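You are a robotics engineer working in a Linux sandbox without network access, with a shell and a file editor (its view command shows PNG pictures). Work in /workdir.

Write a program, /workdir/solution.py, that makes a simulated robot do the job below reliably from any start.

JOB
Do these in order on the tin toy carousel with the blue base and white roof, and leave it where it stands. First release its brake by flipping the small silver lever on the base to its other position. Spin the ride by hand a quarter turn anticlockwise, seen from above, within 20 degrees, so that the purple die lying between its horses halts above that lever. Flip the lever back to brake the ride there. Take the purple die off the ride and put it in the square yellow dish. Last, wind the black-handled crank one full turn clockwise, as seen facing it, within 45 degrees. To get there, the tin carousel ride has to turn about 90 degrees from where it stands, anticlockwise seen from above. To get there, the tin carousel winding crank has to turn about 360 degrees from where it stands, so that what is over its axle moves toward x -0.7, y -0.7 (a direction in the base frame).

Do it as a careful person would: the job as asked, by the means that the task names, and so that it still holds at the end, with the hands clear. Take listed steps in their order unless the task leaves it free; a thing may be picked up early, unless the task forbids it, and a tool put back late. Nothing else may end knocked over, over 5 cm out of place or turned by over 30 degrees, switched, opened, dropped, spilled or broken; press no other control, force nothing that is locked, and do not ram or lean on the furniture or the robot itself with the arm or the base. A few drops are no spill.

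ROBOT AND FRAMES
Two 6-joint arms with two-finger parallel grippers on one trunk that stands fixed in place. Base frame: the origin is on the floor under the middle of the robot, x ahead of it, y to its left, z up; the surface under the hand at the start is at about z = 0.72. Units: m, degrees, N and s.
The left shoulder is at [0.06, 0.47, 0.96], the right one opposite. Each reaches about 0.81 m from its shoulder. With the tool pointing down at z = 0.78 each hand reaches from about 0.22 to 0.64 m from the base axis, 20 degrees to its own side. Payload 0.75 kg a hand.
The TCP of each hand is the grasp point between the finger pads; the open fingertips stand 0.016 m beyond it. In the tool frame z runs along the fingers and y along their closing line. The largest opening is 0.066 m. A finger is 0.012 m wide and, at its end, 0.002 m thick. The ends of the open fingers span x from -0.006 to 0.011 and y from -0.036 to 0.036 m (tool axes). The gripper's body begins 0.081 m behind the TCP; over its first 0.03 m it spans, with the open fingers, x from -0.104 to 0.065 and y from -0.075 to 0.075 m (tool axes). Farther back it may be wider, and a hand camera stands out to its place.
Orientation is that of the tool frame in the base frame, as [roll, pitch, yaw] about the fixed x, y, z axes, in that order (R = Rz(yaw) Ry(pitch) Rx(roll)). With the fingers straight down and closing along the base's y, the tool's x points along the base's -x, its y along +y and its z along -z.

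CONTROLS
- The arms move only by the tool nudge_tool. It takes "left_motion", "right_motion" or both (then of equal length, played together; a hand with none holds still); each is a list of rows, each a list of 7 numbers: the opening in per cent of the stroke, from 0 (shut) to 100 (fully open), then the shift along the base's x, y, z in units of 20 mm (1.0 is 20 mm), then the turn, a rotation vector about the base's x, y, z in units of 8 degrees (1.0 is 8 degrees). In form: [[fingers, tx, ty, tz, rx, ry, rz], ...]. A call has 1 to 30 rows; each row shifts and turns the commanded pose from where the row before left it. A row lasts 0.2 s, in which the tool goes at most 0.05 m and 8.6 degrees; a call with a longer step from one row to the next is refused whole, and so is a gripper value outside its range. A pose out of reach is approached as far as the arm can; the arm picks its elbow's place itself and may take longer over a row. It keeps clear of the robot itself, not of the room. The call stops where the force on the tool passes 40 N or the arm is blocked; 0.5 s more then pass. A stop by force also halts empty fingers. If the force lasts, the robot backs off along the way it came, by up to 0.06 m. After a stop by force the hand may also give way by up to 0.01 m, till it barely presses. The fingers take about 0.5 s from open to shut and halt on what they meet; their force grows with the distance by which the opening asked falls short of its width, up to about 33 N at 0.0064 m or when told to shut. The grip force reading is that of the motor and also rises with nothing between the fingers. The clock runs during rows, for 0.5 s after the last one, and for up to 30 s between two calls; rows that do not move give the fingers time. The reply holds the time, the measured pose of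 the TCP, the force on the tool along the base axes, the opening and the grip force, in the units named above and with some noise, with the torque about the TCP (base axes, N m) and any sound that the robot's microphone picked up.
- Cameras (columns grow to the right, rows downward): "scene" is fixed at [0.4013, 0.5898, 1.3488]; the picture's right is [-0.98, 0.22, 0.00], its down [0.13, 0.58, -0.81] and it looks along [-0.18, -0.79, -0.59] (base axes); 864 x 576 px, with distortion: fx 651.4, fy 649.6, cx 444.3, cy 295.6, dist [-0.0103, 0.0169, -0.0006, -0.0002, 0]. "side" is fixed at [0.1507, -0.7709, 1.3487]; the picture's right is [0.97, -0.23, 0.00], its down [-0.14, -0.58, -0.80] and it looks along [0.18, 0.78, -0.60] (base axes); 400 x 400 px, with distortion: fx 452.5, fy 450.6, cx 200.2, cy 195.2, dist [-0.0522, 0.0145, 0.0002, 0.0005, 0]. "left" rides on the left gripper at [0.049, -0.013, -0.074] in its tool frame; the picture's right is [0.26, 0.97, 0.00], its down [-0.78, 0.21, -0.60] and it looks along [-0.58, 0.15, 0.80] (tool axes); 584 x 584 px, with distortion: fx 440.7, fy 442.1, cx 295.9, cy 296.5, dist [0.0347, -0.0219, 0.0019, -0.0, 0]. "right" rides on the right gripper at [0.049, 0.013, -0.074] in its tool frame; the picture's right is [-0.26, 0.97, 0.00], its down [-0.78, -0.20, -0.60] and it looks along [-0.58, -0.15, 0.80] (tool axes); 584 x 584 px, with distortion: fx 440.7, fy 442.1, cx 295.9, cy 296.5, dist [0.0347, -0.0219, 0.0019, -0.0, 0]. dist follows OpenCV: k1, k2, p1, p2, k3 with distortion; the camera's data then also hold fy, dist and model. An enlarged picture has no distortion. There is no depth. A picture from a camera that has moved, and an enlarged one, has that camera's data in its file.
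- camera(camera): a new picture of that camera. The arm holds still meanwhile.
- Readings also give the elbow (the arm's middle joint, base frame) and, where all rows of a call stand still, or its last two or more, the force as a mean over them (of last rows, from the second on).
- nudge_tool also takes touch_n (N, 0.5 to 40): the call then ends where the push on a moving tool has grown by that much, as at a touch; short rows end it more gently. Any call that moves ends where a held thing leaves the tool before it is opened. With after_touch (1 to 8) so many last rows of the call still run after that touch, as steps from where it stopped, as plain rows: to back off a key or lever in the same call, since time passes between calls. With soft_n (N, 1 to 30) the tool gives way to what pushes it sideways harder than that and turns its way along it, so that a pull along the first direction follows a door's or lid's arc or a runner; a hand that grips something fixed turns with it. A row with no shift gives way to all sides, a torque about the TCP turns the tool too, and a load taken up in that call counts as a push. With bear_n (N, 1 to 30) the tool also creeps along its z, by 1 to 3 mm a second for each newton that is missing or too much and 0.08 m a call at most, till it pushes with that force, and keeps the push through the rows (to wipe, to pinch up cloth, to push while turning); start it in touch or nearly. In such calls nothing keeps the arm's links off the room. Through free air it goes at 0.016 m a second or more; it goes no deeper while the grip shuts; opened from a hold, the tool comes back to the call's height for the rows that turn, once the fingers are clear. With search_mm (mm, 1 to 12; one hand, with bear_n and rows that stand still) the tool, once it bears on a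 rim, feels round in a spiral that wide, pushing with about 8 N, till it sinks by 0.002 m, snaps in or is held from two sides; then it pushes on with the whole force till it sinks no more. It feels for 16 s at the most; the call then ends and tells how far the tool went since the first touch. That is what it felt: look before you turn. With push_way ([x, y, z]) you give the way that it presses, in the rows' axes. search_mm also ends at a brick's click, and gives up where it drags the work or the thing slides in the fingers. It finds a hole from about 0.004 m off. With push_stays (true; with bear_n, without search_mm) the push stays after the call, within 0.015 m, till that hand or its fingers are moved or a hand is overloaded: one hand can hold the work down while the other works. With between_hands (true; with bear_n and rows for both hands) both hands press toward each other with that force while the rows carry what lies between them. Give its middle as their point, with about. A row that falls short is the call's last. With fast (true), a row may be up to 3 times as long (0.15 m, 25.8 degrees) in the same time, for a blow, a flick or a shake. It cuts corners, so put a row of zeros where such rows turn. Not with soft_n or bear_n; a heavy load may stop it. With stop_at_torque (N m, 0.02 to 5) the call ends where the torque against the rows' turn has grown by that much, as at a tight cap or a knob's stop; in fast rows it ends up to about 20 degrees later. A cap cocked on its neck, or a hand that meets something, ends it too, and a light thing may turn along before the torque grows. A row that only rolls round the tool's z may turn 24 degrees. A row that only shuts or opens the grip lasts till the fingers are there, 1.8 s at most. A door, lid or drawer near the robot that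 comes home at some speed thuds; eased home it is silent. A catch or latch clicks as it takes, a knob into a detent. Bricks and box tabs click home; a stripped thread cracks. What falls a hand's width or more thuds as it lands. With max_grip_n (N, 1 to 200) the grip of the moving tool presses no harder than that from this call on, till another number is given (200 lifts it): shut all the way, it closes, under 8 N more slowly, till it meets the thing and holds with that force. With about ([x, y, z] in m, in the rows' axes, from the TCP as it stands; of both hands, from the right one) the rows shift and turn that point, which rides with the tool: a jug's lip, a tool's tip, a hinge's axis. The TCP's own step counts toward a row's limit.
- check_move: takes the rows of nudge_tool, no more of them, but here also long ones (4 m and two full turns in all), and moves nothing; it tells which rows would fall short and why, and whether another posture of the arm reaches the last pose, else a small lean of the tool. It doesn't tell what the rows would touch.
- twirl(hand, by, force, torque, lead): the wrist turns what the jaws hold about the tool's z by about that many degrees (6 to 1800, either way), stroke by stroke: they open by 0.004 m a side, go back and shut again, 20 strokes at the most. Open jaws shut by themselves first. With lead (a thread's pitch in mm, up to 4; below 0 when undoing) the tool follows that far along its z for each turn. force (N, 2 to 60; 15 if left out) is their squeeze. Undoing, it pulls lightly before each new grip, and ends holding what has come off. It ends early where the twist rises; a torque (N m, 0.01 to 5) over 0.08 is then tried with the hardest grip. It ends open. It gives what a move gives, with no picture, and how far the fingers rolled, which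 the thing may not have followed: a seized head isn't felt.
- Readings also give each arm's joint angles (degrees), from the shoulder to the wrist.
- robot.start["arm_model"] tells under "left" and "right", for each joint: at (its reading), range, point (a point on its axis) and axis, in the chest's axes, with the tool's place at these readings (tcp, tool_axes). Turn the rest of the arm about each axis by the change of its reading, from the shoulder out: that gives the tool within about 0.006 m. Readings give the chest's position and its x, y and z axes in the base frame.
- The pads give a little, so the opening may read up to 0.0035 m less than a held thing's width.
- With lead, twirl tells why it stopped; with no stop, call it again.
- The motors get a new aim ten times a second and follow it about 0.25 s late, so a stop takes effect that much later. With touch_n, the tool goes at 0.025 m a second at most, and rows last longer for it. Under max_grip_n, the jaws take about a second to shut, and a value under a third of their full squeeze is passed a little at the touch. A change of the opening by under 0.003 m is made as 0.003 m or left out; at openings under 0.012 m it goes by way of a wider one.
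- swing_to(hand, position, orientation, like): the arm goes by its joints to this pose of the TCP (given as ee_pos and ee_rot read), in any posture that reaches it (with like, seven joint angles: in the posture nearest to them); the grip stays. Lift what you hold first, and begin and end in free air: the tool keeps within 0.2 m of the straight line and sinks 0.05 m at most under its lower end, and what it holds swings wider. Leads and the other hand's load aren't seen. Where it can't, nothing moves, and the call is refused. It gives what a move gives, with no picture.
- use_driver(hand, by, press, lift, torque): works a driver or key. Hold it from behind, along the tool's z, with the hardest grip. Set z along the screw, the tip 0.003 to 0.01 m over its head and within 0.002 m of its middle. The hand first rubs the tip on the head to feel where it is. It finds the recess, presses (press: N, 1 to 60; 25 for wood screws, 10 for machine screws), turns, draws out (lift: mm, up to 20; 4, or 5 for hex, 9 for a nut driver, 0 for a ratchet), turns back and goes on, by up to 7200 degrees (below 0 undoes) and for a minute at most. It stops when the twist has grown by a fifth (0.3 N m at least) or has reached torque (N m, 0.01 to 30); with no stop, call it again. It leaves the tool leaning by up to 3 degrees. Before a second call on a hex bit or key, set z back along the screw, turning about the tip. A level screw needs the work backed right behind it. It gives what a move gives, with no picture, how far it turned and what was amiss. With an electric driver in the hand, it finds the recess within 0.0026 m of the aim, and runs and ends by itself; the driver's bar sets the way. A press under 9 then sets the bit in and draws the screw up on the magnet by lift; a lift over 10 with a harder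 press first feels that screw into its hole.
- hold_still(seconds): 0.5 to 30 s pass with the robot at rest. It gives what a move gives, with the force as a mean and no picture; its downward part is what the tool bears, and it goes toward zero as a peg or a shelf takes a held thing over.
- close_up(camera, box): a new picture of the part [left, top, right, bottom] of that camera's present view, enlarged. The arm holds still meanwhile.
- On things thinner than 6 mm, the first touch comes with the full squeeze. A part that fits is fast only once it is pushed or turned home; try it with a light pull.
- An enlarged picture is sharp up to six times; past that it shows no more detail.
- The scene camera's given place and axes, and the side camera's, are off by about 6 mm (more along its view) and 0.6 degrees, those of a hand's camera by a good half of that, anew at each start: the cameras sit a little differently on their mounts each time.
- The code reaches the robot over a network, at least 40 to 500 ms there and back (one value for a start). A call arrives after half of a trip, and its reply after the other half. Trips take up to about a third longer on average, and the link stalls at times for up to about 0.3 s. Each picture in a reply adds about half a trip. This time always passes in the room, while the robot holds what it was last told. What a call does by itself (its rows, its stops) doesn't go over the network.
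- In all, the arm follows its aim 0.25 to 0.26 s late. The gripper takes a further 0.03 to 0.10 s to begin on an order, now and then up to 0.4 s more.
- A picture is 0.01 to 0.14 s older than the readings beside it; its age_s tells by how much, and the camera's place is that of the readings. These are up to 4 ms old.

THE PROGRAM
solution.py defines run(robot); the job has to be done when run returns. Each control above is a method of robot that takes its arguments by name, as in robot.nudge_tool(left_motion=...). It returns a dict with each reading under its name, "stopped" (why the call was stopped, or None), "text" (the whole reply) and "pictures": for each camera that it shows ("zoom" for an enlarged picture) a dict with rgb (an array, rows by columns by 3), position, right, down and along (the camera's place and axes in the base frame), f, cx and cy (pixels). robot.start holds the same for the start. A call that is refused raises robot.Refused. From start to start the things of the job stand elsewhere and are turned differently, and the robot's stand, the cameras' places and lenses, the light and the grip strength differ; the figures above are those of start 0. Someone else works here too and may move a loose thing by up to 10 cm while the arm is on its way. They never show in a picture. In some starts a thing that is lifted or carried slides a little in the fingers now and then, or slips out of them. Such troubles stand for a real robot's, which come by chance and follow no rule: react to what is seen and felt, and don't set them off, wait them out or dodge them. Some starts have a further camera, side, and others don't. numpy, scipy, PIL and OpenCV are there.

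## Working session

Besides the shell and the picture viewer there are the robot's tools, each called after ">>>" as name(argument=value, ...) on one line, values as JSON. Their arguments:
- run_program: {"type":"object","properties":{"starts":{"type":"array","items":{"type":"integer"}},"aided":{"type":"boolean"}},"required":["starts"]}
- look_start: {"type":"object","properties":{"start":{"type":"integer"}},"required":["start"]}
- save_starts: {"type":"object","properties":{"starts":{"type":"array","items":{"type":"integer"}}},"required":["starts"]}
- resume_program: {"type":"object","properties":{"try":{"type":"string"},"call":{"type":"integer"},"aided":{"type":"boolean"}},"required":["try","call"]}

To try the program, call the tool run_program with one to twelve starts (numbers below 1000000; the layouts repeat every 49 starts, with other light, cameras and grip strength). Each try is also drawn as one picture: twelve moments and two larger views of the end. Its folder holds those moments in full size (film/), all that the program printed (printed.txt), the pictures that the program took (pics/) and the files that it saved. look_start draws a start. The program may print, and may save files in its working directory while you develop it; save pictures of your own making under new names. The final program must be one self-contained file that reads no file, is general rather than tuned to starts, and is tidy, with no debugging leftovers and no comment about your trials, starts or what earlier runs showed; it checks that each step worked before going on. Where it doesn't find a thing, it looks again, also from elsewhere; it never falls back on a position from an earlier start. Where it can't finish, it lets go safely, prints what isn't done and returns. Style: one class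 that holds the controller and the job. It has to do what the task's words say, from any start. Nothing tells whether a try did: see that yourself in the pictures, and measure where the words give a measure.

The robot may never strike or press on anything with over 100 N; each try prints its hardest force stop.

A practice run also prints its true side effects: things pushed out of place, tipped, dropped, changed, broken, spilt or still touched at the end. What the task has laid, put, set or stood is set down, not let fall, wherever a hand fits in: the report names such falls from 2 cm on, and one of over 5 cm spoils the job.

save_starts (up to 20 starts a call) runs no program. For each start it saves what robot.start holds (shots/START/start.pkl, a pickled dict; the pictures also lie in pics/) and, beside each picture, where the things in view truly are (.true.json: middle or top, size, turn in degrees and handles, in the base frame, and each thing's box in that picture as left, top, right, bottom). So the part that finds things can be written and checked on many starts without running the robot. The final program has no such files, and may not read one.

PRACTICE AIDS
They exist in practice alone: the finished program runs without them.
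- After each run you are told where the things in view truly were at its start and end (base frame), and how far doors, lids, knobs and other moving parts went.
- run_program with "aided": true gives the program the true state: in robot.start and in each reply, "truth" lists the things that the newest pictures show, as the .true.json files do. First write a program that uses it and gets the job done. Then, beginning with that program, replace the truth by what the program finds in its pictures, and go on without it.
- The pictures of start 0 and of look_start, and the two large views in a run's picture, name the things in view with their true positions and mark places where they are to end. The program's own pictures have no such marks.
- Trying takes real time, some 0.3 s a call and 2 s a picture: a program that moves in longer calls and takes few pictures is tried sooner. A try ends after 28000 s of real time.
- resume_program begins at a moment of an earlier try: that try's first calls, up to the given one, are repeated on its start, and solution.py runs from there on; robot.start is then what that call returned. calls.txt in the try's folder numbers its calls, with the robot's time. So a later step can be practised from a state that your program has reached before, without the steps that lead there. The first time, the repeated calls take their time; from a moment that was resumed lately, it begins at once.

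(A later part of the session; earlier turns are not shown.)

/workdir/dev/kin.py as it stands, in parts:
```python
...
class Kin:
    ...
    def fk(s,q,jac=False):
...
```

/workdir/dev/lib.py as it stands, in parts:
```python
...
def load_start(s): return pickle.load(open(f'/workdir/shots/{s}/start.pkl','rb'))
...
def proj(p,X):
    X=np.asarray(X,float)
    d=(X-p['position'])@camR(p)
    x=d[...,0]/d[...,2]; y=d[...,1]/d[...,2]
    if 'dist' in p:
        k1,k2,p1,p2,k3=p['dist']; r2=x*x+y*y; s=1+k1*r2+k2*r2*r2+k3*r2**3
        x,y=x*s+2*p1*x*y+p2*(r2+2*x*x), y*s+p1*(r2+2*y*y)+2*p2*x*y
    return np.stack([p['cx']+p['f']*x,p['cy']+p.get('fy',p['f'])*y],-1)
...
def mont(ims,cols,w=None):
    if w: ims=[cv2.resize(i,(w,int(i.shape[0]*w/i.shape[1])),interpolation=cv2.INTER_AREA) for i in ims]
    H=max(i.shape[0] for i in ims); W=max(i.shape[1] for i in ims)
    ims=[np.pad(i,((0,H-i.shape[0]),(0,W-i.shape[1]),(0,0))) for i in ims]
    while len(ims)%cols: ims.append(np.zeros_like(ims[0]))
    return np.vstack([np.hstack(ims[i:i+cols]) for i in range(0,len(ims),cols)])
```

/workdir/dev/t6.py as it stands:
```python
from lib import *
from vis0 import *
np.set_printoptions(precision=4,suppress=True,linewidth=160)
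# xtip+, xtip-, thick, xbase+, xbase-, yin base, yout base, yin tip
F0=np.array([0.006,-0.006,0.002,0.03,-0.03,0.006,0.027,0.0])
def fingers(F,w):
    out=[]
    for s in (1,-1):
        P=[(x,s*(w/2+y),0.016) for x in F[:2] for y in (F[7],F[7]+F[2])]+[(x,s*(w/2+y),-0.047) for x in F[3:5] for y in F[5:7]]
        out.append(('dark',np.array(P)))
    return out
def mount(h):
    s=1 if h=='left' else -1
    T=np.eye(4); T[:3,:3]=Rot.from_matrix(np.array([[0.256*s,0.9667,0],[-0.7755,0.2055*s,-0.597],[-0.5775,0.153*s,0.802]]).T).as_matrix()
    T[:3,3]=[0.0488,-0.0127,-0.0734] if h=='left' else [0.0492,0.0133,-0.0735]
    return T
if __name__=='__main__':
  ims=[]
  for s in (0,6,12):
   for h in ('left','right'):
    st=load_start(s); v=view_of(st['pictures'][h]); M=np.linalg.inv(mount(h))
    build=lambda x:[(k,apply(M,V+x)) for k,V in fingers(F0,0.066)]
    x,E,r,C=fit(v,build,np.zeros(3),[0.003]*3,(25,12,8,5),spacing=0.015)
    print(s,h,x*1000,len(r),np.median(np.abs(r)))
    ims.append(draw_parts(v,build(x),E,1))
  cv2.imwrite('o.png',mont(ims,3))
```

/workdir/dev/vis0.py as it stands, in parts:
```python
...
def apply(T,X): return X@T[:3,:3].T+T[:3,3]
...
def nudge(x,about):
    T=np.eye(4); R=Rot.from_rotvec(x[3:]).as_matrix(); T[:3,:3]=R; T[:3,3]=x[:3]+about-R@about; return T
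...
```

View /workdir/dev/o.png

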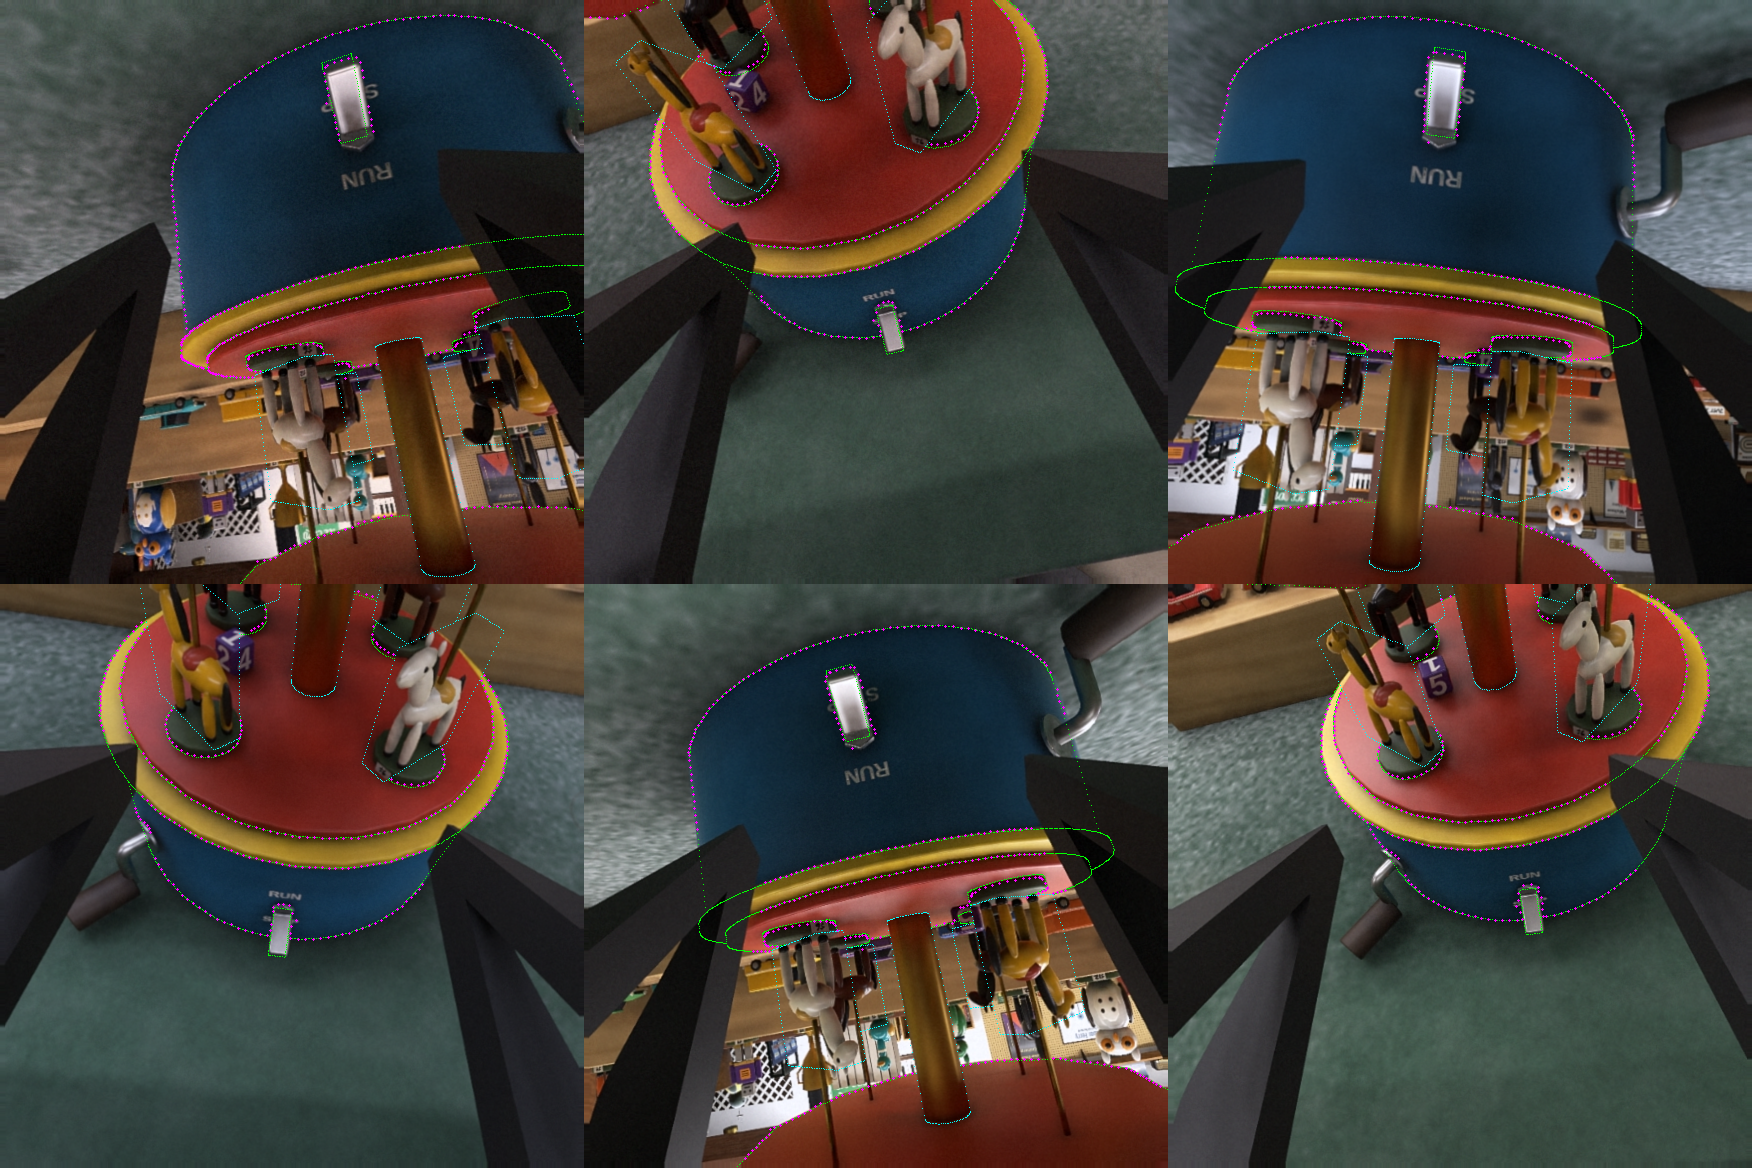

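```bash
cd /workdir/dev; cat > t12.py <<'E'
from lib import *
from vis0 import *
from kin import Kin
from t6 import mount
np.set_printoptions(precision=2,suppress=True,linewidth=160)
out=pickle.load(open('err.pkl','rb'))
def grav(k,q):
    p,R,J,P=k.fk(q,True); A=J[3:].T
    pts=[(P[1]+P[2])/2*.5+P[2]*.5,(P[2]+P[4])/2,p-0.12*R[:,2]]; m=[0.9,0.9,1.0]; first=[1,2,5]
    return np.array([sum(mm*A[j]@np.cross(x-P[j],[0,0,-9.81]) for x,mm,f in zip(pts,m,first) if j<=f) for j in range(6)])
for (s,h),o in out.items():
    k=Kin(load_start(s),h); M=mount(h)
    res=[r for r in o['res'] if r['tag'][0]!='j' or r['tag'][-2]=='+']
    Q=[np.radians(np.array(r['read'][h+'_joint angles'])[k.idx]) for r in res]; G=[grav(k,q) for q in Q]
    def errs(z,mode):
        E=[]
        for r,q,g in zip(res,Q,G):
            d=z[:6].copy()
            if 'sag' in mode: d+=z[12:18]*g
            if 'play' in mode: d+=z[18:24]*np.tanh(g/0.05)
            if 'sin' in mode: d+=z[24:30]*np.sin(q)+z[30:36]*np.cos(q)
            p0,R0=k.fk(q); p,R=k.fk(q+d)
            T0=np.eye(4);T0[:3,:3]=R0;T0[:3,3]=p0; T=np.eye(4);T[:3,:3]=R;T[:3,3]=p
            cam=T@np.linalg.inv(T0)@r['nom']@nudge(np.r_[M[:3,:3].T@(z[6:9]-o['off']),z[9:12]],np.zeros(3))
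            Dl=cam@np.linalg.inv(r['cam']); tcp=np.array(r['read'][h+'_ee_pos'])
            E.append(np.r_[apply(Dl,tcp)-tcp,Rot.from_matrix(Dl[:3,:3]).as_rotvec()])
        return np.array(E)
    W=[np.linalg.inv(np.linalg.cholesky(r['C']+np.diag([.0005]*3+[.002]*3)**2)) for r in res]
    sg=np.r_[[.04]*6,[.002]*3,[.007]*3,[.01,.01,.01,.03,.03,.03],[.01]*6,[.02]*12]
    for mode in ('','sag','sag play','sin'):
        f=least_squares(lambda z:np.r_[np.concatenate([w@e for w,e in zip(W,errs(z*sg,mode))]),z],np.zeros(36))
        z=f.x*sg; E=errs(z,mode)
        print(s,h[0],'%-9s'%mode,'cost %5.1f'%f.cost,'rms',(np.sqrt((E**2).mean(0))*[1e3,1e3,1e3,57,57,57]).round(1),'d',np.degrees(z[:6]).round(1),'m',(z[6:9]*1e3).round(1),np.degrees(z[9:12]).round(1), np.degrees(z[12:18]).round(1) if 'sag' in mode else '',np.degrees(z[18:24]).round(1) if 'play' in mode else '')
E
time python t12.py
```

```text
0 r           cost  69.4 rms [0.6 2.1 0.8 0.1 0.2 0.5] d [-1.1 -0.7  0.5  4.3  0.5 -0.6] m [-0.8 -0.   0.2] [-0.1  0.2  0.1]  
0 r sag       cost  45.2 rms [0.6 1.6 0.4 0.1 0.2 0.4] d [-1.  -2.   1.4  3.7  0.4 -0.5] m [-1.   0.4  1.5] [0.  0.1 0.1] [ 0.   0.1 -0.1  1.   0.3  0. ] 
0 r sag play  cost  45.0 rms [0.6 1.6 0.4 0.1 0.2 0.4] d [-1.  -1.9  1.3  3.5  0.4 -0.5] m [-1.   0.4  1.6] [0.  0.1 0.1] [-0.   0.1 -0.1  1.   0.3  0. ] [-0.  -0.1  0.1  0.2  0.   0. ]
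0 r sin       cost  39.0 rms [0.5 1.5 0.4 0.1 0.2 0.3] d [-0.8 -1.6  1.   3.9  0.9 -0.4] m [-1.1  0.6  2.1] [-0.1  0.1  0. ]  
0 l           cost  66.8 rms [1.1 0.9 0.6 0.1 0.3 0.2] d [-0.4  0.5 -0.4  0.5  0.3 -6.7] m [-0.2 -0.1 -1.8] [-0.1 -0.2  0.1]  
0 l sag       cost  65.0 rms [1.1 0.9 0.6 0.1 0.3 0.2] d [-0.4  0.3 -0.2  0.8  0.3 -6.7] m [-0.5 -0.1 -1.4] [-0.1 -0.2  0.1] [ 0.   0.  -0.  -0.5 -0.   0. ] 
0 l sag play  cost  64.9 rms [1.1 0.9 0.6 0.1 0.3 0.2] d [-0.4  0.3 -0.2  0.7  0.3 -6.7] m [-0.5 -0.1 -1.4] [-0.1 -0.2  0.1] [-0.   0.  -0.  -0.5  0.1  0. ] [ 0.  0. -0.  0. -0.  0.]
0 l sin       cost  57.3 rms [1.  0.9 0.6 0.1 0.3 0.2] d [ 0.1 -0.3 -0.1  1.1  0.3 -6.6] m [-0.6 -0.6 -1.2] [-0.1 -0.2  0.2]  
2 r           cost  52.7 rms [0.9 0.9 0.7 0.1 0.1 0.2] d [ 1.2  0.1  0.2 -1.4 -1.8 -0. ] m [-0.2  0.3 -4.1] [ 0.2  0.  -0. ]  
2 r sag       cost  42.7 rms [0.8 1.1 0.6 0.1 0.1 0.3] d [ 1.3 -0.8  0.7 -1.7 -1.8  0.1] m [-0.3  0.5 -3.3] [ 0.3  0.  -0. ] [ 0.   0.1 -0.   0.7  0.3 -0. ] 
2 r sag play  cost  42.1 rms [0.8 1.1 0.6 0.1 0.1 0.3] d [ 1.3 -0.7  0.5 -1.7 -1.9  0.1] m [-0.3  0.5 -3.4] [ 0.3 -0.  -0. ] [ 0.   0.1 -0.   0.7  0.5 -0. ] [-0.  -0.   0.  -0.1 -0.1 -0. ]
2 r sin       cost  37.2 rms [0.8 1.1 0.5 0.1 0.1 0.3] d [ 1.2 -0.7  0.9 -1.9 -1.8  0. ] m [-0.2  0.7 -4.2] [ 0.1 -0.  -0.1]  
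2 l           cost  29.7 rms [0.6 1.6 0.5 0.1 0.1 0.3] d [-0.2  0.3 -0.2  0.   0.6 -0.8] m [-0.6  0.5 -1. ] [ 0.2 -0.   0. ]  
2 l sag       cost  26.7 rms [0.6 1.5 0.4 0.1 0.1 0.4] d [-0.2  0.3 -0.6  0.3  0.5 -0.8] m [-0.7  0.4 -1.3] [0.1 0.  0. ] [ 0.  -0.   0.1 -0.7 -0.4 -0. ] 
2 l sag play  cost  26.5 rms [0.6 1.5 0.4 0.1 0.1 0.4] d [-0.2  0.3 -0.6  0.3  0.5 -0.8] m [-0.7  0.4 -1.3] [0.1 0.  0. ] [-0.  -0.   0.1 -0.6 -0.3 -0. ] [ 0.  0. -0.  0. -0. -0.]
2 l sin       cost  24.9 rms [0.7 1.5 0.3 0.1 0.1 0.4] d [-0.2  0.2 -0.1  0.3  0.1 -0.7] m [-0.4  0.2 -1.7] [ 0.2 -0.  -0. ]  
11 r           cost  59.7 rms [0.8 1.7 0.6 0.1 0.1 0.4] d [-0.1 -0.4  0.1  1.5 -1.2  1.9] m [-0.   0.8 -3.1] [0.2 0.1 0.1]  
11 r sag       cost  47.0 rms [0.7 1.6 0.4 0.1 0.1 0.4] d [-0.1 -1.  -0.2  1.2 -1.3  2. ] m [ 0.1  1.1 -3.2] [0.2 0.1 0.1] [-0.   0.1  0.1  0.6  0.4  0. ] 
11 r sag play  cost  46.3 rms [0.7 1.6 0.4 0.1 0.1 0.4] d [-0.1 -0.9 -0.3  1.1 -1.4  2. ] m [ 0.2  1.1 -3.3] [0.2 0.1 0.1] [-0.   0.1  0.2  0.6  0.5  0. ] [-0.  -0.1 -0.   0.1 -0.1  0. ]
11 r sin       cost  33.2 rms [0.5 1.6 0.4 0.1 0.1 0.4] d [ 0.  -0.9  0.5  0.8 -0.8  1.9] m [-0.   0.9 -3.1] [0.1 0.1 0.1]  
11 l           cost  45.0 rms [0.9 2.1 0.6 0.1 0.1 0.5] d [ 1.4  0.5 -0.1 -3.5 -1.3 -0.9] m [-0.2 -0.5 -4.2] [0.3 0.1 0.2]  
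11 l sag       cost  43.0 rms [0.9 2.1 0.6 0.2 0.1 0.5] d [ 1.4  0.6 -0.6 -3.3 -1.4 -0.8] m [-0.3 -0.6 -4.5] [0.3 0.1 0.2] [-0.  -0.   0.1 -0.6 -0.2  0. ] 
11 l sag play  cost  42.0 rms [0.9 2.  0.6 0.2 0.1 0.5] d [ 1.4  0.6 -0.7 -3.1 -1.4 -0.8] m [-0.3 -0.7 -4.6] [0.3 0.2 0.2] [-0.  -0.   0.2 -0.6 -0.   0. ] [ 0.   0.  -0.  -0.2 -0.1  0. ]
11 l sin       cost  36.2 rms [0.8 2.1 0.4 0.1 0.1 0.5] d [ 1.7 -0.4  0.3 -3.3 -1.4 -0.8] m [-0.5 -1.2 -4.4] [0.3 0.2 0.2]  
real	0m19.443s
user	0m19.581s
sys	0m0.048s
```

```bash
mkdir -p /workdir/src; cd /workdir/src; cat > a_geometry.py <<'E'
"""Works a tin toy carousel: brake off, quarter turn, brake on, die into the dish, one turn of the crank.

Outline models of the things are fitted to the pictures. Each fit of a hand's picture also refines that
arm's joint offsets, so that the moves are planned for where the fingers truly are.
Lengths are in metres; joint angles are in radians, all other angles in degrees.
"""
from types import SimpleNamespace

import cv2
import numpy as np
from scipy.ndimage import map_coordinates
from scipy.spatial import ConvexHull
from scipy.spatial.transform import Rotation

HANDS = ("left", "right")
JOINTS = [0, 1, 3, 4, 5, 6]
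STROKE = 0.066
X, Y, Z = np.eye(3)

# The carousel in its own frame: origin on the table under its axis, lever toward -x.
TABLE_Z = 0.72
DRUM_R, RIM_R, DECK_R, ROOF_R, COLUMN_R = 0.1234, 0.1277, 0.1142, 0.1256, 0.014
RIM_Z, DECK_Z, ROOF_Z, APEX_Z = 0.106, 0.114, 0.2362, 0.3104
HORSE_R, HORSE_AZIMUTHS = 0.08, (45, 135, 225, 315)
LEVER_PIVOT, LEVER_SWING = np.array([-0.126, 0, 0.05]), 25
CRANK_AZIMUTH, CRANK_Z, CRANK_THROW = 135, 0.055, 0.036
HANDLE_R, HANDLE_SPAN = 0.01, (0.148, 0.192)
DIE_SIDE = 0.018
DISH_SIDE, DISH_HEIGHT, DISH_FLOOR = 0.12, 0.025, 0.003


# ---------------------------------------------------------------- geometry

def frame(position=(0, 0, 0), axes=np.eye(3)):
    pose = np.eye(4)
    pose[:3, :3], pose[:3, 3] = axes, position
    return pose


def turn(axis, degrees):
    return frame(axes=Rotation.from_rotvec(np.radians(degrees) * axis).as_matrix())


def apply(pose, points):
    return np.asarray(points) @ pose[:3, :3].T + pose[:3, 3]


def inverse(pose):
    return frame(-pose[:3, :3].T @ pose[:3, 3], pose[:3, :3].T)


def displaced(pose, step):
    """The pose shifted by step[:3] and turned about its own origin by the rotation vector step[3:6]."""
    return frame(pose[:3, 3] + step[:3], Rotation.from_rotvec(step[3:6]).as_matrix() @ pose[:3, :3])


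def step_between(start, end):
    return np.r_[end[:3, 3] - start[:3, 3], Rotation.from_matrix(end[:3, :3] @ start[:3, :3].T).as_rotvec()]


def polar(radius, azimuth, z=0.0):
    return np.array([radius * np.cos(np.radians(azimuth)), radius * np.sin(np.radians(azimuth)), z])


def azimuth_of(point):
    return np.degrees(np.arctan2(point[1], point[0]))


def wrapped(degrees, period=360):
    return (degrees + period / 2) % period - period / 2


def tool_pose(position, heading, pitch, roll=0):
    """Fingers toward the heading and pitched down; the hand's camera is on top at roll 0, below at 180."""
    return frame(position) @ turn(Z, heading) @ turn(Y, 90 + pitch) @ turn(Z, 180 + roll)


def grid(*axes):
    return np.stack(np.meshgrid(*axes, indexing="ij"), -1).reshape(-1, len(axes))


def box(low, high):
    return grid(*zip(low, high))


def prism(radius, bottom, top, sides, top_radius=None):
    return np.array([polar(r, 360 * (k + 0.5) / sides, z) for k in range(sides)
                     for r, z in ((radius, bottom), (top_radius or radius, top))])


def placed(pose, solids):
    return [(colour, apply(pose, corners)) for colour, corners in solids]


# ---------------------------------------------------------------- shapes: lists of (colour, convex corners)

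BASE = [("blue", prism(DRUM_R, 0, 0.1013, 48)), ("yellow", prism(RIM_R, 0.1013, RIM_Z, 48)),
        ("red", prism(DECK_R, 0.108, DECK_Z, 48)), (None, prism(COLUMN_R, DECK_Z, ROOF_Z, 12))]
RIDE = [("red", prism(ROOF_R, ROOF_Z, 0.2518, 12)), ("white", prism(0.1203, 0.2518, APEX_Z, 12, 0.011))]
HORSE = [("not red", prism(0.02, DECK_Z, 0.12, 16)), (None, box((-0.008, -0.03, 0.122), (0.008, 0.022, 0.185)))]
RIDE += [part for azimuth in HORSE_AZIMUTHS for part in placed(turn(Z, azimuth) @ frame(HORSE_R * X), HORSE)]
LEVER = [("not blue", box((-0.0275, -0.005, -0.0025), (0, 0.005, 0.0025)))]
DIE = [("purple", box([-DIE_SIDE / 2] * 3, [DIE_SIDE / 2] * 3))]
DISH = [("yellow", box((-DISH_SIDE / 2, -DISH_SIDE / 2, 0), (DISH_SIDE / 2, DISH_SIDE / 2, DISH_HEIGHT)))]
CRANK = [("brown", apply(frame(-CRANK_THROW * Z) @ turn(Y, 90), prism(HANDLE_R, *HANDLE_SPAN, 16))),
         (None, box((0.143, -0.005, -CRANK_THROW), (0.152, 0.005, 0.005))),
         (None, apply(turn(Y, 90), prism(0.007, DRUM_R, 0.148, 8)))]


def lever_frame(angle):
    """The lever points along -x of this frame; it is raised at positive angles."""
    return frame(LEVER_PIVOT) @ turn(Y, angle)


def crank_frame(angle):
    """The axle points out along x of this frame; the handle hangs at 0 and the angle counts clockwise."""
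    return turn(Z, CRANK_AZIMUTH) @ frame(CRANK_Z * Z) @ turn(X, -angle)


def carousel(ride, lever, crank):
    return BASE + placed(turn(Z, ride), RIDE) + placed(lever_frame(lever), LEVER) + placed(crank_frame(crank), CRANK)


def fingers(width, margin=0.0):
    tip = grid((-0.001 - margin, 0.0086 + margin), (-0.0002 - margin, 0.0018 + margin), [0.016 + margin])
    root = grid((-0.022 - 2 * margin, 0.022 + 4 * margin), (0.0054 - margin, 0.0274 + margin), [-0.047])
    return [("dark", (np.r_[tip, root] + width / 2 * Y) * [1, side, 1]) for side in (1, -1)]


E
cat > b_vision.py <<'E'
# ---------------------------------------------------------------- pictures

def make_view(picture):
    """A picture without distortion, with one map for each colour that an outline can have."""
    matrix = np.array([[picture["f"], 0, picture["cx"]], [0, picture.get("fy", picture["f"]), picture["cy"]], [0, 0, 1]])
    rgb = np.ascontiguousarray(picture["rgb"])
    if "dist" in picture:
        lookup = cv2.initUndistortRectifyMap(matrix, np.array(picture["dist"], float), None, matrix,
                                             rgb.shape[1::-1], cv2.CV_32FC1)
        rgb = cv2.remap(rgb, *lookup, cv2.INTER_LINEAR, borderMode=cv2.BORDER_REPLICATE)
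    smooth = cv2.GaussianBlur(rgb.astype(np.float32), (0, 0), 0.8)
    r, g, b = cv2.split(smooth)
    top, low = smooth.max(2) + 15, smooth.min(2)

    def ramp(value, start, end):
        return np.clip((value - start) / (end - start), 0, 1)

    maps = {"red": ramp((r - np.maximum(g, b)) / top, 0.15, 0.5),
            "yellow": ramp((np.minimum(r, g) - b) / top, 0.15, 0.5),
            "blue": ramp(np.minimum(b - r, 2.5 * (b - g)) / top, 0.1, 0.45),
            "purple": ramp(np.minimum(1.8 * (r - g), b - g) / top, 0.05, 0.35),
            "brown": ramp((r - g) / top, -0.12, 0.1),
            "white": ramp(2 * low - top, 0, 120),
            "dark": np.clip(1.6 - np.log(top / 35) - 2.5 * (top - 15 - low) / top, 0, 1.5)}
    maps.update({"not red": 1 - maps["red"], "not blue": 1 - maps["blue"]})
    axes = Rotation.from_matrix(np.c_[picture["right"], picture["down"], picture["along"]]).as_matrix()
    return SimpleNamespace(rgb=rgb, maps=maps, pose=frame(picture["position"], axes), covers=[],
                           focal=np.diag(matrix)[:2], centre=matrix[:2, 2], size=np.array(rgb.shape[1::-1]))


def project(view, points):
    """Pixels of points in the camera's frame."""
    return points[..., :2] / np.maximum(points[..., 2:], 1e-4) * view.focal + view.centre


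def sample(image, pixels):
    return map_coordinates(image, [pixels[..., 1], pixels[..., 0]], order=1, mode="nearest")


def hidden(points, hulls):
    """Which points in the camera's frame lie behind one of the hulls."""
    result = np.zeros(len(points), bool)
    end = 1 - 0.003 / np.linalg.norm(points, axis=1)
    for hull in hulls:
        slope = points @ hull.equations[:, :3].T
        crossing = -hull.equations[:, 3] / np.where(slope == 0, 1e-12, slope)
        result |= np.where(slope < 0, crossing, 0).max(1) < np.minimum(np.where(slope > 0, crossing, 1).min(1), end)
    return result


def outlines(view, solids, spacing=7):
    """Visible outline points of each coloured solid (camera frame), some pixels apart, with outward normals."""
    hulls = [ConvexHull(corners) for _, corners in solids + view.covers]
    for index, (colour, corners) in enumerate(solids):
        if colour is None:
            continue
        hull = hulls[index]
        front = hull.equations[:, 3] > 0
        face, side = np.nonzero(front[:, None] & ~front[hull.neighbors])
        first, second = hull.simplices[face, (side + 1) % 3], hull.simplices[face, (side + 2) % 3]
        length = np.linalg.norm(project(view, corners[first]) - project(view, corners[second]), axis=1)
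        counts = np.clip(np.round(length / spacing), 1, 30).astype(int)
        share = np.concatenate([[]] + [(np.arange(n) + 0.5) / n for n in counts])
        mix = np.zeros((len(share), len(corners)))
        first, second = np.repeat(first, counts), np.repeat(second, counts)
        mix[np.arange(len(share)), first], mix[np.arange(len(share)), second] = 1 - share, share
        points = mix @ corners
        pixels = project(view, points)
        seen = (points[:, 2] > 0.02) & (pixels > 5).all(1) & (pixels < view.size - 6).all(1)
        seen &= ~hidden(points, hulls[:index] + hulls[index + 1:])
        if seen.any():
            planes = np.cross(corners[first[seen]], corners[second[seen]])
            normals = planes[:, :2] * -np.sign(planes @ corners.mean(0))[:, None]
            yield SimpleNamespace(index=index, colour=colour, mix=mix[seen], points=points[seen], pixels=pixels[seen],
                                  normals=normals / np.linalg.norm(normals, axis=1, keepdims=True))


def find_edges(view, solids, reach):
    """The outlines, each point with the pixel where its colour ends, looked for within reach pixels."""
    edges = list(outlines(view, solids))
    steps = np.arange(-reach - 4.0, reach + 5)
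    for edge in edges:
        profile = sample(view.maps[edge.colour], edge.pixels[:, None] + steps[:, None] * edge.normals[:, None])
        windows = np.lib.stride_tricks.sliding_window_view(profile, 9, axis=1)
        contrast = windows[..., :4].mean(2) - windows[..., 5:].mean(2)
        best = np.argmax(contrast * (1 - 0.3 * np.abs(steps[4:-4]) / reach), 1)
        rows = np.arange(len(best))
        window = windows[rows, best]
        inner, outer = window[:, :2].mean(1, keepdims=True), window[:, -2:].mean(1, keepdims=True)
        shift = steps[4:-4][best] - 4.5 + np.clip((window - outer) / np.maximum(inner - outer, 1e-3), 0, 1).sum(1)
        edge.pixels, edge.found = edge.pixels + shift[:, None] * edge.normals, contrast[rows, best] > 0.35
    return edges


def fit(view, build, guess, prior, covariance, reaches):
    """Fits the values of build(values), a list of solids in the camera's frame, to the picture's edges."""
    def misses(values):
        solids = build(values)
        return np.concatenate([[]] + [((project(view, e.mix @ solids[e.index][1]) - e.pixels) * e.normals).sum(1)
                                      for e in edges])

    values, belief = np.array(guess, float), np.linalg.inv(covariance)
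    for reach in reaches:
        edges = find_edges(view, build(values), reach)
        found = np.concatenate([[]] + [edge.found for edge in edges])
        scale = max(1, reach / 5)
        miss = misses(values)
        slopes = np.array([(misses(values + step) - miss) / 1e-5 for step in 1e-5 * np.eye(len(values))]).T
        for _ in range(5):
            weights = found / (9 * (scale ** 2 + miss ** 2))
            information = slopes.T @ (slopes * weights[:, None])
            values -= np.linalg.solve(information + belief, slopes.T @ (weights * miss) + belief @ (values - prior))
            miss = misses(values)
    hits = found * (np.abs(miss) < 2)
    return SimpleNamespace(values=values, information=information, hits=hits.sum(),
                           match=hits.sum() / max(1, len(hits)))


def shift_scores(view, solids, shifts, gap):
    """How well the outlines meet their colours' edges, to gap pixels, for each shift (camera frame)."""
    total, count = np.zeros(len(shifts)), 0
    for edge in outlines(view, solids, 14):
        image = cv2.GaussianBlur(view.maps[edge.colour], (0, 0), gap / 2)
        pixels = project(view, edge.points + shifts[:, None])
        across = gap * edge.normals
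        total += (sample(image, pixels - across) - sample(image, pixels + across)).clip(-0.3, 0.8).sum(1)
        count += len(edge.points)
    return total / max(count, 8)


E
cat > c_kin.py <<'E'
# ---------------------------------------------------------------- kinematics

def make_arm(start, hand):
    model = start["arm_model"][hand]
    chest = frame(start["chest position"], Rotation.from_matrix(np.array(start["chest axes"]).T).as_matrix())
    axes = np.array(model["axis"])[JOINTS] @ chest[:3, :3].T
    axes /= np.linalg.norm(axes, axis=1, keepdims=True)
    tool = chest @ frame(model["tcp"], Rotation.from_matrix(np.array(model["tool_axes"]).T).as_matrix())
    return SimpleNamespace(hand=hand, zero=np.radians(model["at"])[JOINTS], limits=np.radians(model["range"])[JOINTS],
                           points=apply(chest, np.array(model["point"])[JOINTS]), axes=axes, tool=tool,
                           cross=np.array([np.cross(np.eye(3), axis) for axis in axes]))


def chain(arm, joints):
    """The tool's pose, and a point on each joint's axis and that axis."""
    angles = (joints - arm.zero)[:, None, None]
    turns = np.eye(3) + np.sin(angles) * arm.cross + (1 - np.cos(angles)) * (arm.cross @ arm.cross)
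    rotation, shift, points, axes = np.eye(3), np.zeros(3), [], []
    for point, axis, joint_turn in zip(arm.points, arm.axes, turns):
        points.append(rotation @ point + shift)
        axes.append(rotation @ axis)
        rotation = rotation @ joint_turn
        shift = points[-1] - rotation @ point
    return frame(shift, rotation) @ arm.tool, np.array(points), np.array(axes)


def forward(arm, joints):
    return chain(arm, joints)[0]


def solve(arm, pose, seed):
    """The joints near the seed that give the pose, or None."""
    joints, weights = np.array(seed, float), np.repeat([1, 0.2], 3)
    for _ in range(40):
        tool, points, axes = chain(arm, joints)
        error = step_between(tool, pose) * weights
        if np.linalg.norm(error) < 2e-5:
            inside = (joints > arm.limits[:, 0] + 0.02).all() and (joints < arm.limits[:, 1] - 0.02).all()
            return joints if inside else None
        slopes = np.c_[np.cross(axes, tool[:3, 3] - points), axes].T * weights[:, None]
        step = slopes.T @ np.linalg.solve(slopes @ slopes.T + 1e-6 * np.eye(6), error)
        joints += step * min(1, 0.3 / np.abs(step).max())
    return None


def straight(start, end, spacing=0.01):
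    """Poses along the straight line from start (left out) to end."""
    step = step_between(start, end)
    count = int(max(np.linalg.norm(step[:3]), 0.2 * np.linalg.norm(step[3:])) / spacing) + 1
    return [displaced(start, step * k / count) for k in range(1, count + 1)]


def track(arm, poses, joints):
    """Joints that follow the poses from the given ones on without a jump, or None."""
    path = [joints]
    for pose in poses:
        path.append(solve(arm, pose, path[-1]))
        if path[-1] is None or np.abs(path[-1] - path[-2]).max() > 0.35:
            return None
    return path[1:]


E
cat > d_ctrl.py <<'E'
class Unfinished(Exception):
    """A step can't be done."""


class CarouselJob:
    """The controller of both arms and the job."""

    PARK = np.radians([10, -25, 105, 0, 100, 10])
    FRICTION = np.radians([0.1, 1.0, 1.2, 0.1, 0.2, 0.1])

    def __init__(self, robot):
        self.robot = robot
        self.arms = {hand: make_arm(robot.start, hand) for hand in HANDS}
        self.read(robot.start)
        # The estimate: the carousel's x, y, z and yaw, then six joint offsets and the camera's seat for each arm.
        self.state = np.zeros(28)
        arm_spread = np.r_[np.radians([1.2, 1, 1, 3, 2, 3.5]), [0.004] * 3, [0.006] * 3]
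        self.covariance = np.diag(np.r_[0.01, 0.01, 0.003, 0.05, arm_spread, arm_spread] ** 2)
        self.ride, self.lever, self.crank = 0.0, -LEVER_SWING, 0.0
        for index, arm in enumerate(self.arms.values()):
            arm.offsets, arm.seat = slice(4 + 12 * index, 10 + 12 * index), slice(10 + 12 * index, 16 + 12 * index)
            arm.command, arm.opening = arm.joints, arm.width
            arm.leads = np.array([-self.FRICTION, self.FRICTION])
            self.seat_camera(arm, make_view(robot.start["pictures"][arm.hand]))

    # ------------------------------------------------------------ moving

    def read(self, reply):
        self.reply = reply
        for hand, arm in self.arms.items():
            arm.reading = frame(reply[f"{hand}_ee_pos"],
                                Rotation.from_euler("xyz", reply[f"{hand}_ee_rot"], degrees=True).as_matrix())
            arm.joints = np.radians(reply[f"{hand}_joint angles"])[JOINTS]
            finer = solve(arm, arm.reading, arm.joints)
            if finer is not None and np.abs(finer - arm.joints).max() < 0.005:
                arm.joints = finer
            arm.width, arm.force = reply[f"{hand}_gripper_width"], np.array(reply[f"{hand}_force"])

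    def true_joints(self, arm):
        return arm.joints + self.state[arm.offsets]

    def tool(self, arm):
        """Where the tool truly is, in the base frame."""
        return forward(arm, self.true_joints(arm))

    def send(self, arm, commands, pause=2, **options):
        """Plays a list of motor commands, split into rows that the robot takes."""
        rows = []
        for command in commands:
            start, poses = arm.command, [forward(arm, arm.command)]
            size = step_between(poses[0], forward(arm, command))
            count = int(max(np.linalg.norm(size[:3]) / 0.04, np.linalg.norm(size[3:]) / 0.13)) + 1
            poses += [forward(arm, start + (command - start) * k / count) for k in range(1, count + 1)]
            rows += [step_between(a, b) / np.repeat([0.02, np.radians(8)], 3) for a, b in zip(poses, poses[1:])]
            arm.command = command
        percent = float(np.clip(100 * arm.opening / STROKE, 0, 100))
        rows = [[percent, *row.tolist()] for row in rows + [np.zeros(6)] * pause]
        for first in range(0, len(rows), 30):
            self.read(self.robot.nudge_tool(**{f"{arm.hand}_motion": rows[first:first + 30]}, **options))
            if self.reply["stopped"]:
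                return False
        return True

    def follow(self, arm, path, free=True, **options):
        """Goes through true joint positions; each motor is led by as much as its friction holds it back."""
        commands, here, lead, way = [], arm.joints, arm.command - arm.joints, np.zeros(6)
        before, run = arm.joints, np.zeros(6)
        for joints in np.array(path) - self.state[arm.offsets]:
            moving = np.abs(joints - here) > 0.001
            new_way = np.where(moving, np.sign(joints - here), way)
            run = np.where(new_way == way, run, 0) + np.where(moving, np.abs(joints - here), 0)
            here, way = np.where(moving, joints, here), new_way
            lead = np.where(moving, np.where(way > 0, arm.leads[1], arm.leads[0]), lead)
            commands.append(here + lead)
        done = self.send(arm, commands, **options)
        if done and free:
            moved = (way != 0) & ((np.abs(arm.joints - before) > 0.002) | (run > 0.02))
            change = np.where(moved, arm.command - arm.joints - lead, 0)
            arm.leads += change * np.where([way < 0, way > 0], 1, 0.5)
            stuck = (way != 0) & ~moved
            arm.leads += np.where([stuck & (way < 0), stuck & (way > 0)], here - arm.joints, 0)
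        return done

    def settle(self, arm, pose, tolerance=0.001):
        """Corrects what is left of the way to the pose. Tells whether the tool is there."""
        for attempt in range(6):
            error = step_between(self.tool(arm), pose)
            if np.linalg.norm(error[:3]) < tolerance and np.linalg.norm(error[3:]) < 0.02:
                return True
            joints = solve(arm, pose, self.true_joints(arm))
            if attempt == 5 or joints is None or not self.follow(arm, [joints]):
                break
        return False

    def glide(self, arm, pose, spacing=0.01, tolerance=0.001):
        """Moves the tool along a straight line."""
        path = track(arm, straight(self.tool(arm), pose, spacing), self.true_joints(arm))
        if path is None:
            raise Unfinished(f"the {arm.hand} arm can't reach")
        return self.follow(arm, path) and self.settle(arm, pose, tolerance)

    def swing(self, arm, *stops):
        """Moves by the joints through the given true joint positions."""
        path = [self.true_joints(arm)]
        for stop in stops:
            start, size = path[-1], np.abs(stop - path[-1])
            count = int(max(size[:3].sum() / 0.07, size[3:].max() / 0.11)) + 1
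            path += [start + (stop - start) * k / count for k in range(1, count + 1)]
        return self.follow(arm, path[1:])

    def grip(self, arm, opening, **options):
        arm.opening = opening
        return self.send(arm, [], pause=5, **options)

    # ------------------------------------------------------------ seeing

    def toy(self, state=None):
        """The carousel's frame."""
        x, y, z, yaw = (self.state if state is None else state)[:4]
        return frame((x, y, TABLE_Z + z)) @ turn(Z, np.degrees(yaw))

    def mount(self, arm, state):
        return displaced(arm.mount, state[arm.seat])

    def camera_pose(self, arm, state):
        """The hand's camera in the carousel's frame."""
        return inverse(self.toy(state)) @ forward(arm, arm.joints + state[arm.offsets]) @ self.mount(arm, state)

    def seat_camera(self, arm, view):
        """Finds from the fingers' outlines where the camera sits on the hand."""
        arm.mount = inverse(arm.reading) @ view.pose

        def build(seat):
            return placed(inverse(frame(seat) @ arm.mount), fingers(arm.width))

        span = np.linspace(-0.009, 0.009, 13)
        seats = grid(span, span, span[::2])
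        guess = seats[np.argmax(shift_scores(view, build(np.zeros(3)), -seats @ arm.mount[:3, :3], 5))]
        result = fit(view, build, guess, np.zeros(3), 0.004 ** 2 * np.eye(3), (12, 8, 5))
        if result.match > 0.4:
            index = np.arange(3) + arm.seat.start
            self.state[index] = result.values
            self.covariance[index, index] = 0.0007 ** 2

    def take_view(self, camera):
        view = make_view(self.robot.camera(camera=camera)["pictures"][camera])
        if camera in self.arms:
            arm = self.arms[camera]
            arm.reading = view.pose @ inverse(arm.mount)
            finer = solve(arm, arm.reading, arm.joints)
            if finer is not None and np.abs(finer - arm.joints).max() < 0.02:
                arm.joints = finer
            view.covers = placed(inverse(self.mount(arm, self.state)), fingers(arm.width, 0.002))
            view.pose = self.toy() @ self.camera_pose(arm, self.state)
        return view

    def camera_slopes(self, arm, state):
        pose = self.camera_pose(arm, state)
        return pose, np.array([step_between(pose, self.camera_pose(arm, state + step)) / 1e-5
                               for step in 1e-5 * np.eye(len(state))]).T

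    def look(self, arm):
        """Fits the carousel to a picture of the hand's camera and refines the estimate with it."""
        view = self.take_view(arm.hand)
        drift = np.r_[0.0005, 0.0005, 0, 0.003, np.zeros(24)]
        drift[arm.offsets] = 0.002
        self.covariance += np.diag(drift ** 2)
        noise = np.diag(np.repeat([0.0004, 0.0015], 3) ** 2)
        pose, slopes = self.camera_slopes(arm, self.state)
        spread = np.diag(np.r_[np.zeros(6), 9.0])
        spread[:6, :6] = 2 * slopes @ self.covariance @ slopes.T + 9 * noise

        def build(values):
            return placed(inverse(displaced(pose, values)), carousel(self.ride + values[6], self.lever, self.crank))

        span = np.linspace(-1, 1, 13) * min(0.045, 2 * np.sqrt(np.diag(spread)[:3].max()))
        shifts = grid(span, span, span[::2])
        shift = shifts[np.argmax(shift_scores(view, build(np.zeros(7)), shifts, 6))]
        result = fit(view, build, np.r_[-pose[:3, :3] @ shift, np.zeros(4)], np.zeros(7), spread, (30, 20, 12, 8, 5))
        view.result = result
        if result.match < 0.5 or result.hits < 80:
            return None
        seen = displaced(pose, result.values)
        error = np.linalg.inv(result.information + np.diag([1.0] * 6 + [1 / 9]))[:6, :6] + noise
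        state = self.state
        for _ in range(3):
            pose, slopes = self.camera_slopes(arm, state)
            gain = self.covariance @ slopes.T @ np.linalg.inv(slopes @ self.covariance @ slopes.T + error)
            state = self.state + gain @ (step_between(pose, seen) + slopes @ (state - self.state))
        self.state, self.covariance = state, self.covariance - gain @ slopes @ self.covariance
        self.ride += result.values[6]
        view.pose = self.toy() @ seen
        return view

E
cat > x_debug.py <<'E'

# ================================================================ debug
import pickle
np.set_printoptions(precision=4,suppress=True,linewidth=170)
def draw(view,solids,im=None):
    if im is None: im=view.rgb[:,:,::-1].copy()
    sol=placed(inverse(view.pose),[(c or 'x',v) for c,v in solids])
    for e in outlines(view,sol,3):
        for u in e.pixels.round().astype(int): im[u[1],u[0]]=(0,255,0) if e.colour!='x' else (255,255,0)
    return im
class Spy:
    def __init__(s,robot):
        s.r=robot; s.start=robot.start; s.Refused=robot.Refused; s.tr={}; s.n=0; s.log=[]; s.note(robot.start)
    def note(s,r):
        for t in r.get('truth',[]): s.tr[t['name']]=t
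    def __getattr__(s,k):
        def call(**kw):
            r=getattr(s.r,k)(**kw); s.n+=1; s.note(r)
            s.log.append((k,kw,{a:b for a,b in r.items() if a!='pictures'}))
            if r.get('stopped'): print('   STOPPED',s.n,r['stopped'])
            ex={a:b for a,b in r.items() if a not in s.start and 'mean' not in a and 'allow' not in a and a not in('truth','age_s')}
            if ex and k=='nudge_tool': print('   EXTRA',s.n,ex)
            return r
        return call
    def truth(s):
        try: return 'TRUE lever %.1f ride %.1f crank %.1f c %s die %s'%(s.tr['tin carousel brake lever']['now'],s.tr['tin carousel ride']['now'],s.tr['tin carousel winding crank']['now'],s.tr['tin carousel ride']['centre'][:2],s.tr['game die']['centre'])
        except KeyError: return ''
class Dev(CarouselJob):
    def __init__(s,robot):
        s.views=[]; s.tag=''
        super().__init__(Spy(robot))
    def take_view(s,camera):
        v=super().take_view(camera); s.last_view=v; return v
    def look(s,arm,*a,**k):
        before=inverse(s.toy())@s.tool(arm)
        v=super().look(arm,*a,**k); w=s.last_view
        d=step_between(before,inverse(s.toy())@s.tool(arm))
        print('look',s.robot.n,arm.hand[0],s.tag,'match %.2f hits %d'%(w.result.match,w.result.hits),'jump',(d[:3]*1e3).round(1),np.degrees(d[3:]).round(1),'ride %.1f'%s.ride,s.robot.truth())
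        s.snap(w); return v
    def snap(s,w,extra=()):
        im=draw(w,placed(s.toy(),carousel(s.ride,s.lever,s.crank))+list(extra))
        cv2.putText(im,'%d %s'%(s.robot.n,s.tag),(5,25),0,0.8,(0,255,255),2); cv2.imwrite('v%03d.jpg'%s.robot.n,im)
    def show(s,arm,tag='',target=None):
        T=inverse(s.toy())@s.tool(arm)
        e='' if target is None else 'err %s'%(step_between(target,s.tool(arm))[:3]*1e3).round(1)
        print('%-7s'%tag,s.robot.n,arm.hand[0],'p',(T[:3,3]*1e3).round(1),e,'lag',np.degrees(arm.command-arm.joints).round(1),'F',arm.force,'w',arm.width,'q',np.degrees(arm.joints).round(0))
    def peek(s,cam='scene'):
        s.robot.camera(camera=cam); print('    ',s.robot.truth())
    def zoom(s,cam,P,R):
        v=make_view(s.robot.start['pictures'][cam]); c=apply(inverse(v.pose),P); u=project(v,c); k=R*v.focal[0]/c[2]; W,H=v.size
        r=s.robot.close_up(camera=cam,box=[int(max(0,u[0]-k*W/H)),int(max(0,u[1]-k)),int(min(W,u[0]+k*W/H)),int(min(H,u[1]+k))])
        im=r['pictures']['zoom']['rgb'][:,:,::-1].copy(); cv2.putText(im,'%d %s'%(s.robot.n,s.tag),(5,25),0,0.8,(0,255,255),2); cv2.imwrite('v%03d.jpg'%s.robot.n,im); print('    ',s.robot.truth())
    def sync(s,arm,q):
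        T=forward(arm,q)
        s.read(s.robot.swing_to(hand=arm.hand,position=T[:3,3].tolist(),orientation=Rotation.from_matrix(T[:3,:3]).as_euler('xyz',degrees=True).tolist(),like=np.insert(np.degrees(q),2,0).tolist()))
        arm.command=q.copy()
    def at(s,p,heading,pitch,roll): return s.toy()@tool_pose(p,heading,pitch,roll)
    def ik(s,arm,T,seed):
        q=solve(arm,T,np.radians(seed)); assert q is not None; return q
def run(robot):
    j=Dev(robot)
    try: exp(j)
    finally: pickle.dump(j.robot.log,open('log.pkl','wb'))
E
cat > e4.py <<'E'
def exp(j):
    c=j.robot.tr['tin carousel ride']['centre']; j.state[:2]=c[:2]
    R,L=j.arms['right'],j.arms['left']
    for a in (L,R): j.sync(a,j.PARK); j.show(a,'park')
    SA=[70,30,95,-60,60,110]
    j.swing(R,j.ik(R,j.at([-.26,0,.34],0,65,180),SA),j.ik(R,j.at([-.25,0,.22],0,52,180),SA)); j.show(R,'A1'); j.look(R)
    T=j.at([-.2,0,.12],0,46,180); print(j.glide(R,T,.02)); j.show(R,'A4',T); j.look(R)
    def hold(angle,back=0): return j.at(apply(lever_frame(angle),[-.021,0,0]),0,46,180)@frame([-.003,0,-.006-back])
    j.grip(R,.03)
    T=hold(-25,.03); print(j.glide(R,T)); j.show(R,'pre',T); j.look(R)
    T=hold(-25); print(j.glide(R,T,.005)); j.show(R,'at',T); j.look(R)
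    j.zoom('scene',apply(j.toy(),LEVER_PIVOT),.1)
    j.grip(R,0); j.show(R,'shut',T)
    z0=j.tool(R)[2,3]
    for k in range(1,16):
        G=frame([0,0,.004*k])@T
        j.follow(R,[solve(R,G,j.true_joints(R))],free=False); j.show(R,'up%d'%k,T); j.peek('right')
        if j.robot.tr['tin carousel brake lever']['now']>47: break
    j.zoom('scene',apply(j.toy(),LEVER_PIVOT),.1)
    j.follow(R,[j.true_joints(R)],free=False); j.send(R,[R.joints]); j.grip(R,.03); j.show(R,'open',T)
    j.lever=25
    T=hold(25,.05); print(j.glide(R,T)); j.show(R,'back',T); j.look(R)
E
cat > mk.sh <<'E'
#!/bin/bash
cd /workdir/src; cat a_geometry.py b_vision.py c_kin.py d_ctrl.py x_debug.py $1 > ../solution.py; python -m py_compile ../solution.py
E
chmod +x mk.sh; ./mk.sh e4.py
cat > /workdir/dev/vv.py <<'E'
from lib import *
import sys
d=glob.glob(f'/workdir/runs/{sys.argv[1]}*')[0]
fs=sorted(glob.glob(d+'/**/v[0-9]*.jpg',recursive=True))
if len(sys.argv)>4: fs=[f for f in fs if int(f.split('/v')[-1][:3]) in map(int,sys.argv[4:])]
w=int(sys.argv[3]); ims=[cv2.imread(f) for f in fs]
ims=[cv2.resize(i,(w,w*i.shape[0]//i.shape[1]),interpolation=cv2.INTER_AREA) for i in ims]
cv2.imwrite('/workdir/dev/o.png',mont(ims,int(sys.argv[2])))
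E
python - <<'E'
import sys,pickle,time; sys.path.insert(0,'/workdir')
import solution as S, numpy as np
from types import SimpleNamespace as N
st=pickle.load(open('/workdir/shots/0/start.pkl','rb'))
t=time.time(); j=S.CarouselJob(N(start=st)); print(time.time()-t,j.state, j.arms['right'].mount, S.tool_pose([0,0,0],0,20,0))
E
```

```text
0.11462926864624023 [ 0.      0.      0.      0.      0.      0.      0.      0.      0.      0.     -0.0028  0.002   0.0052  0.      0.      0.      0.      0.      0.      0.      0.
  0.     -0.0028 -0.0018 -0.0031  0.      0.      0.    ] [[-0.2549 -0.7757 -0.5773  0.0494]
 [ 0.967  -0.2046 -0.152   0.0133]
 [-0.0002 -0.597   0.8023 -0.0737]
 [ 0.      0.      0.      1.    ]] [[ 0.342   0.      0.9397  0.    ]
 [ 0.     -1.      0.      0.    ]
 [ 0.9397  0.     -0.342   0.    ]
 [ 0.      0.      0.      1.    ]]
```

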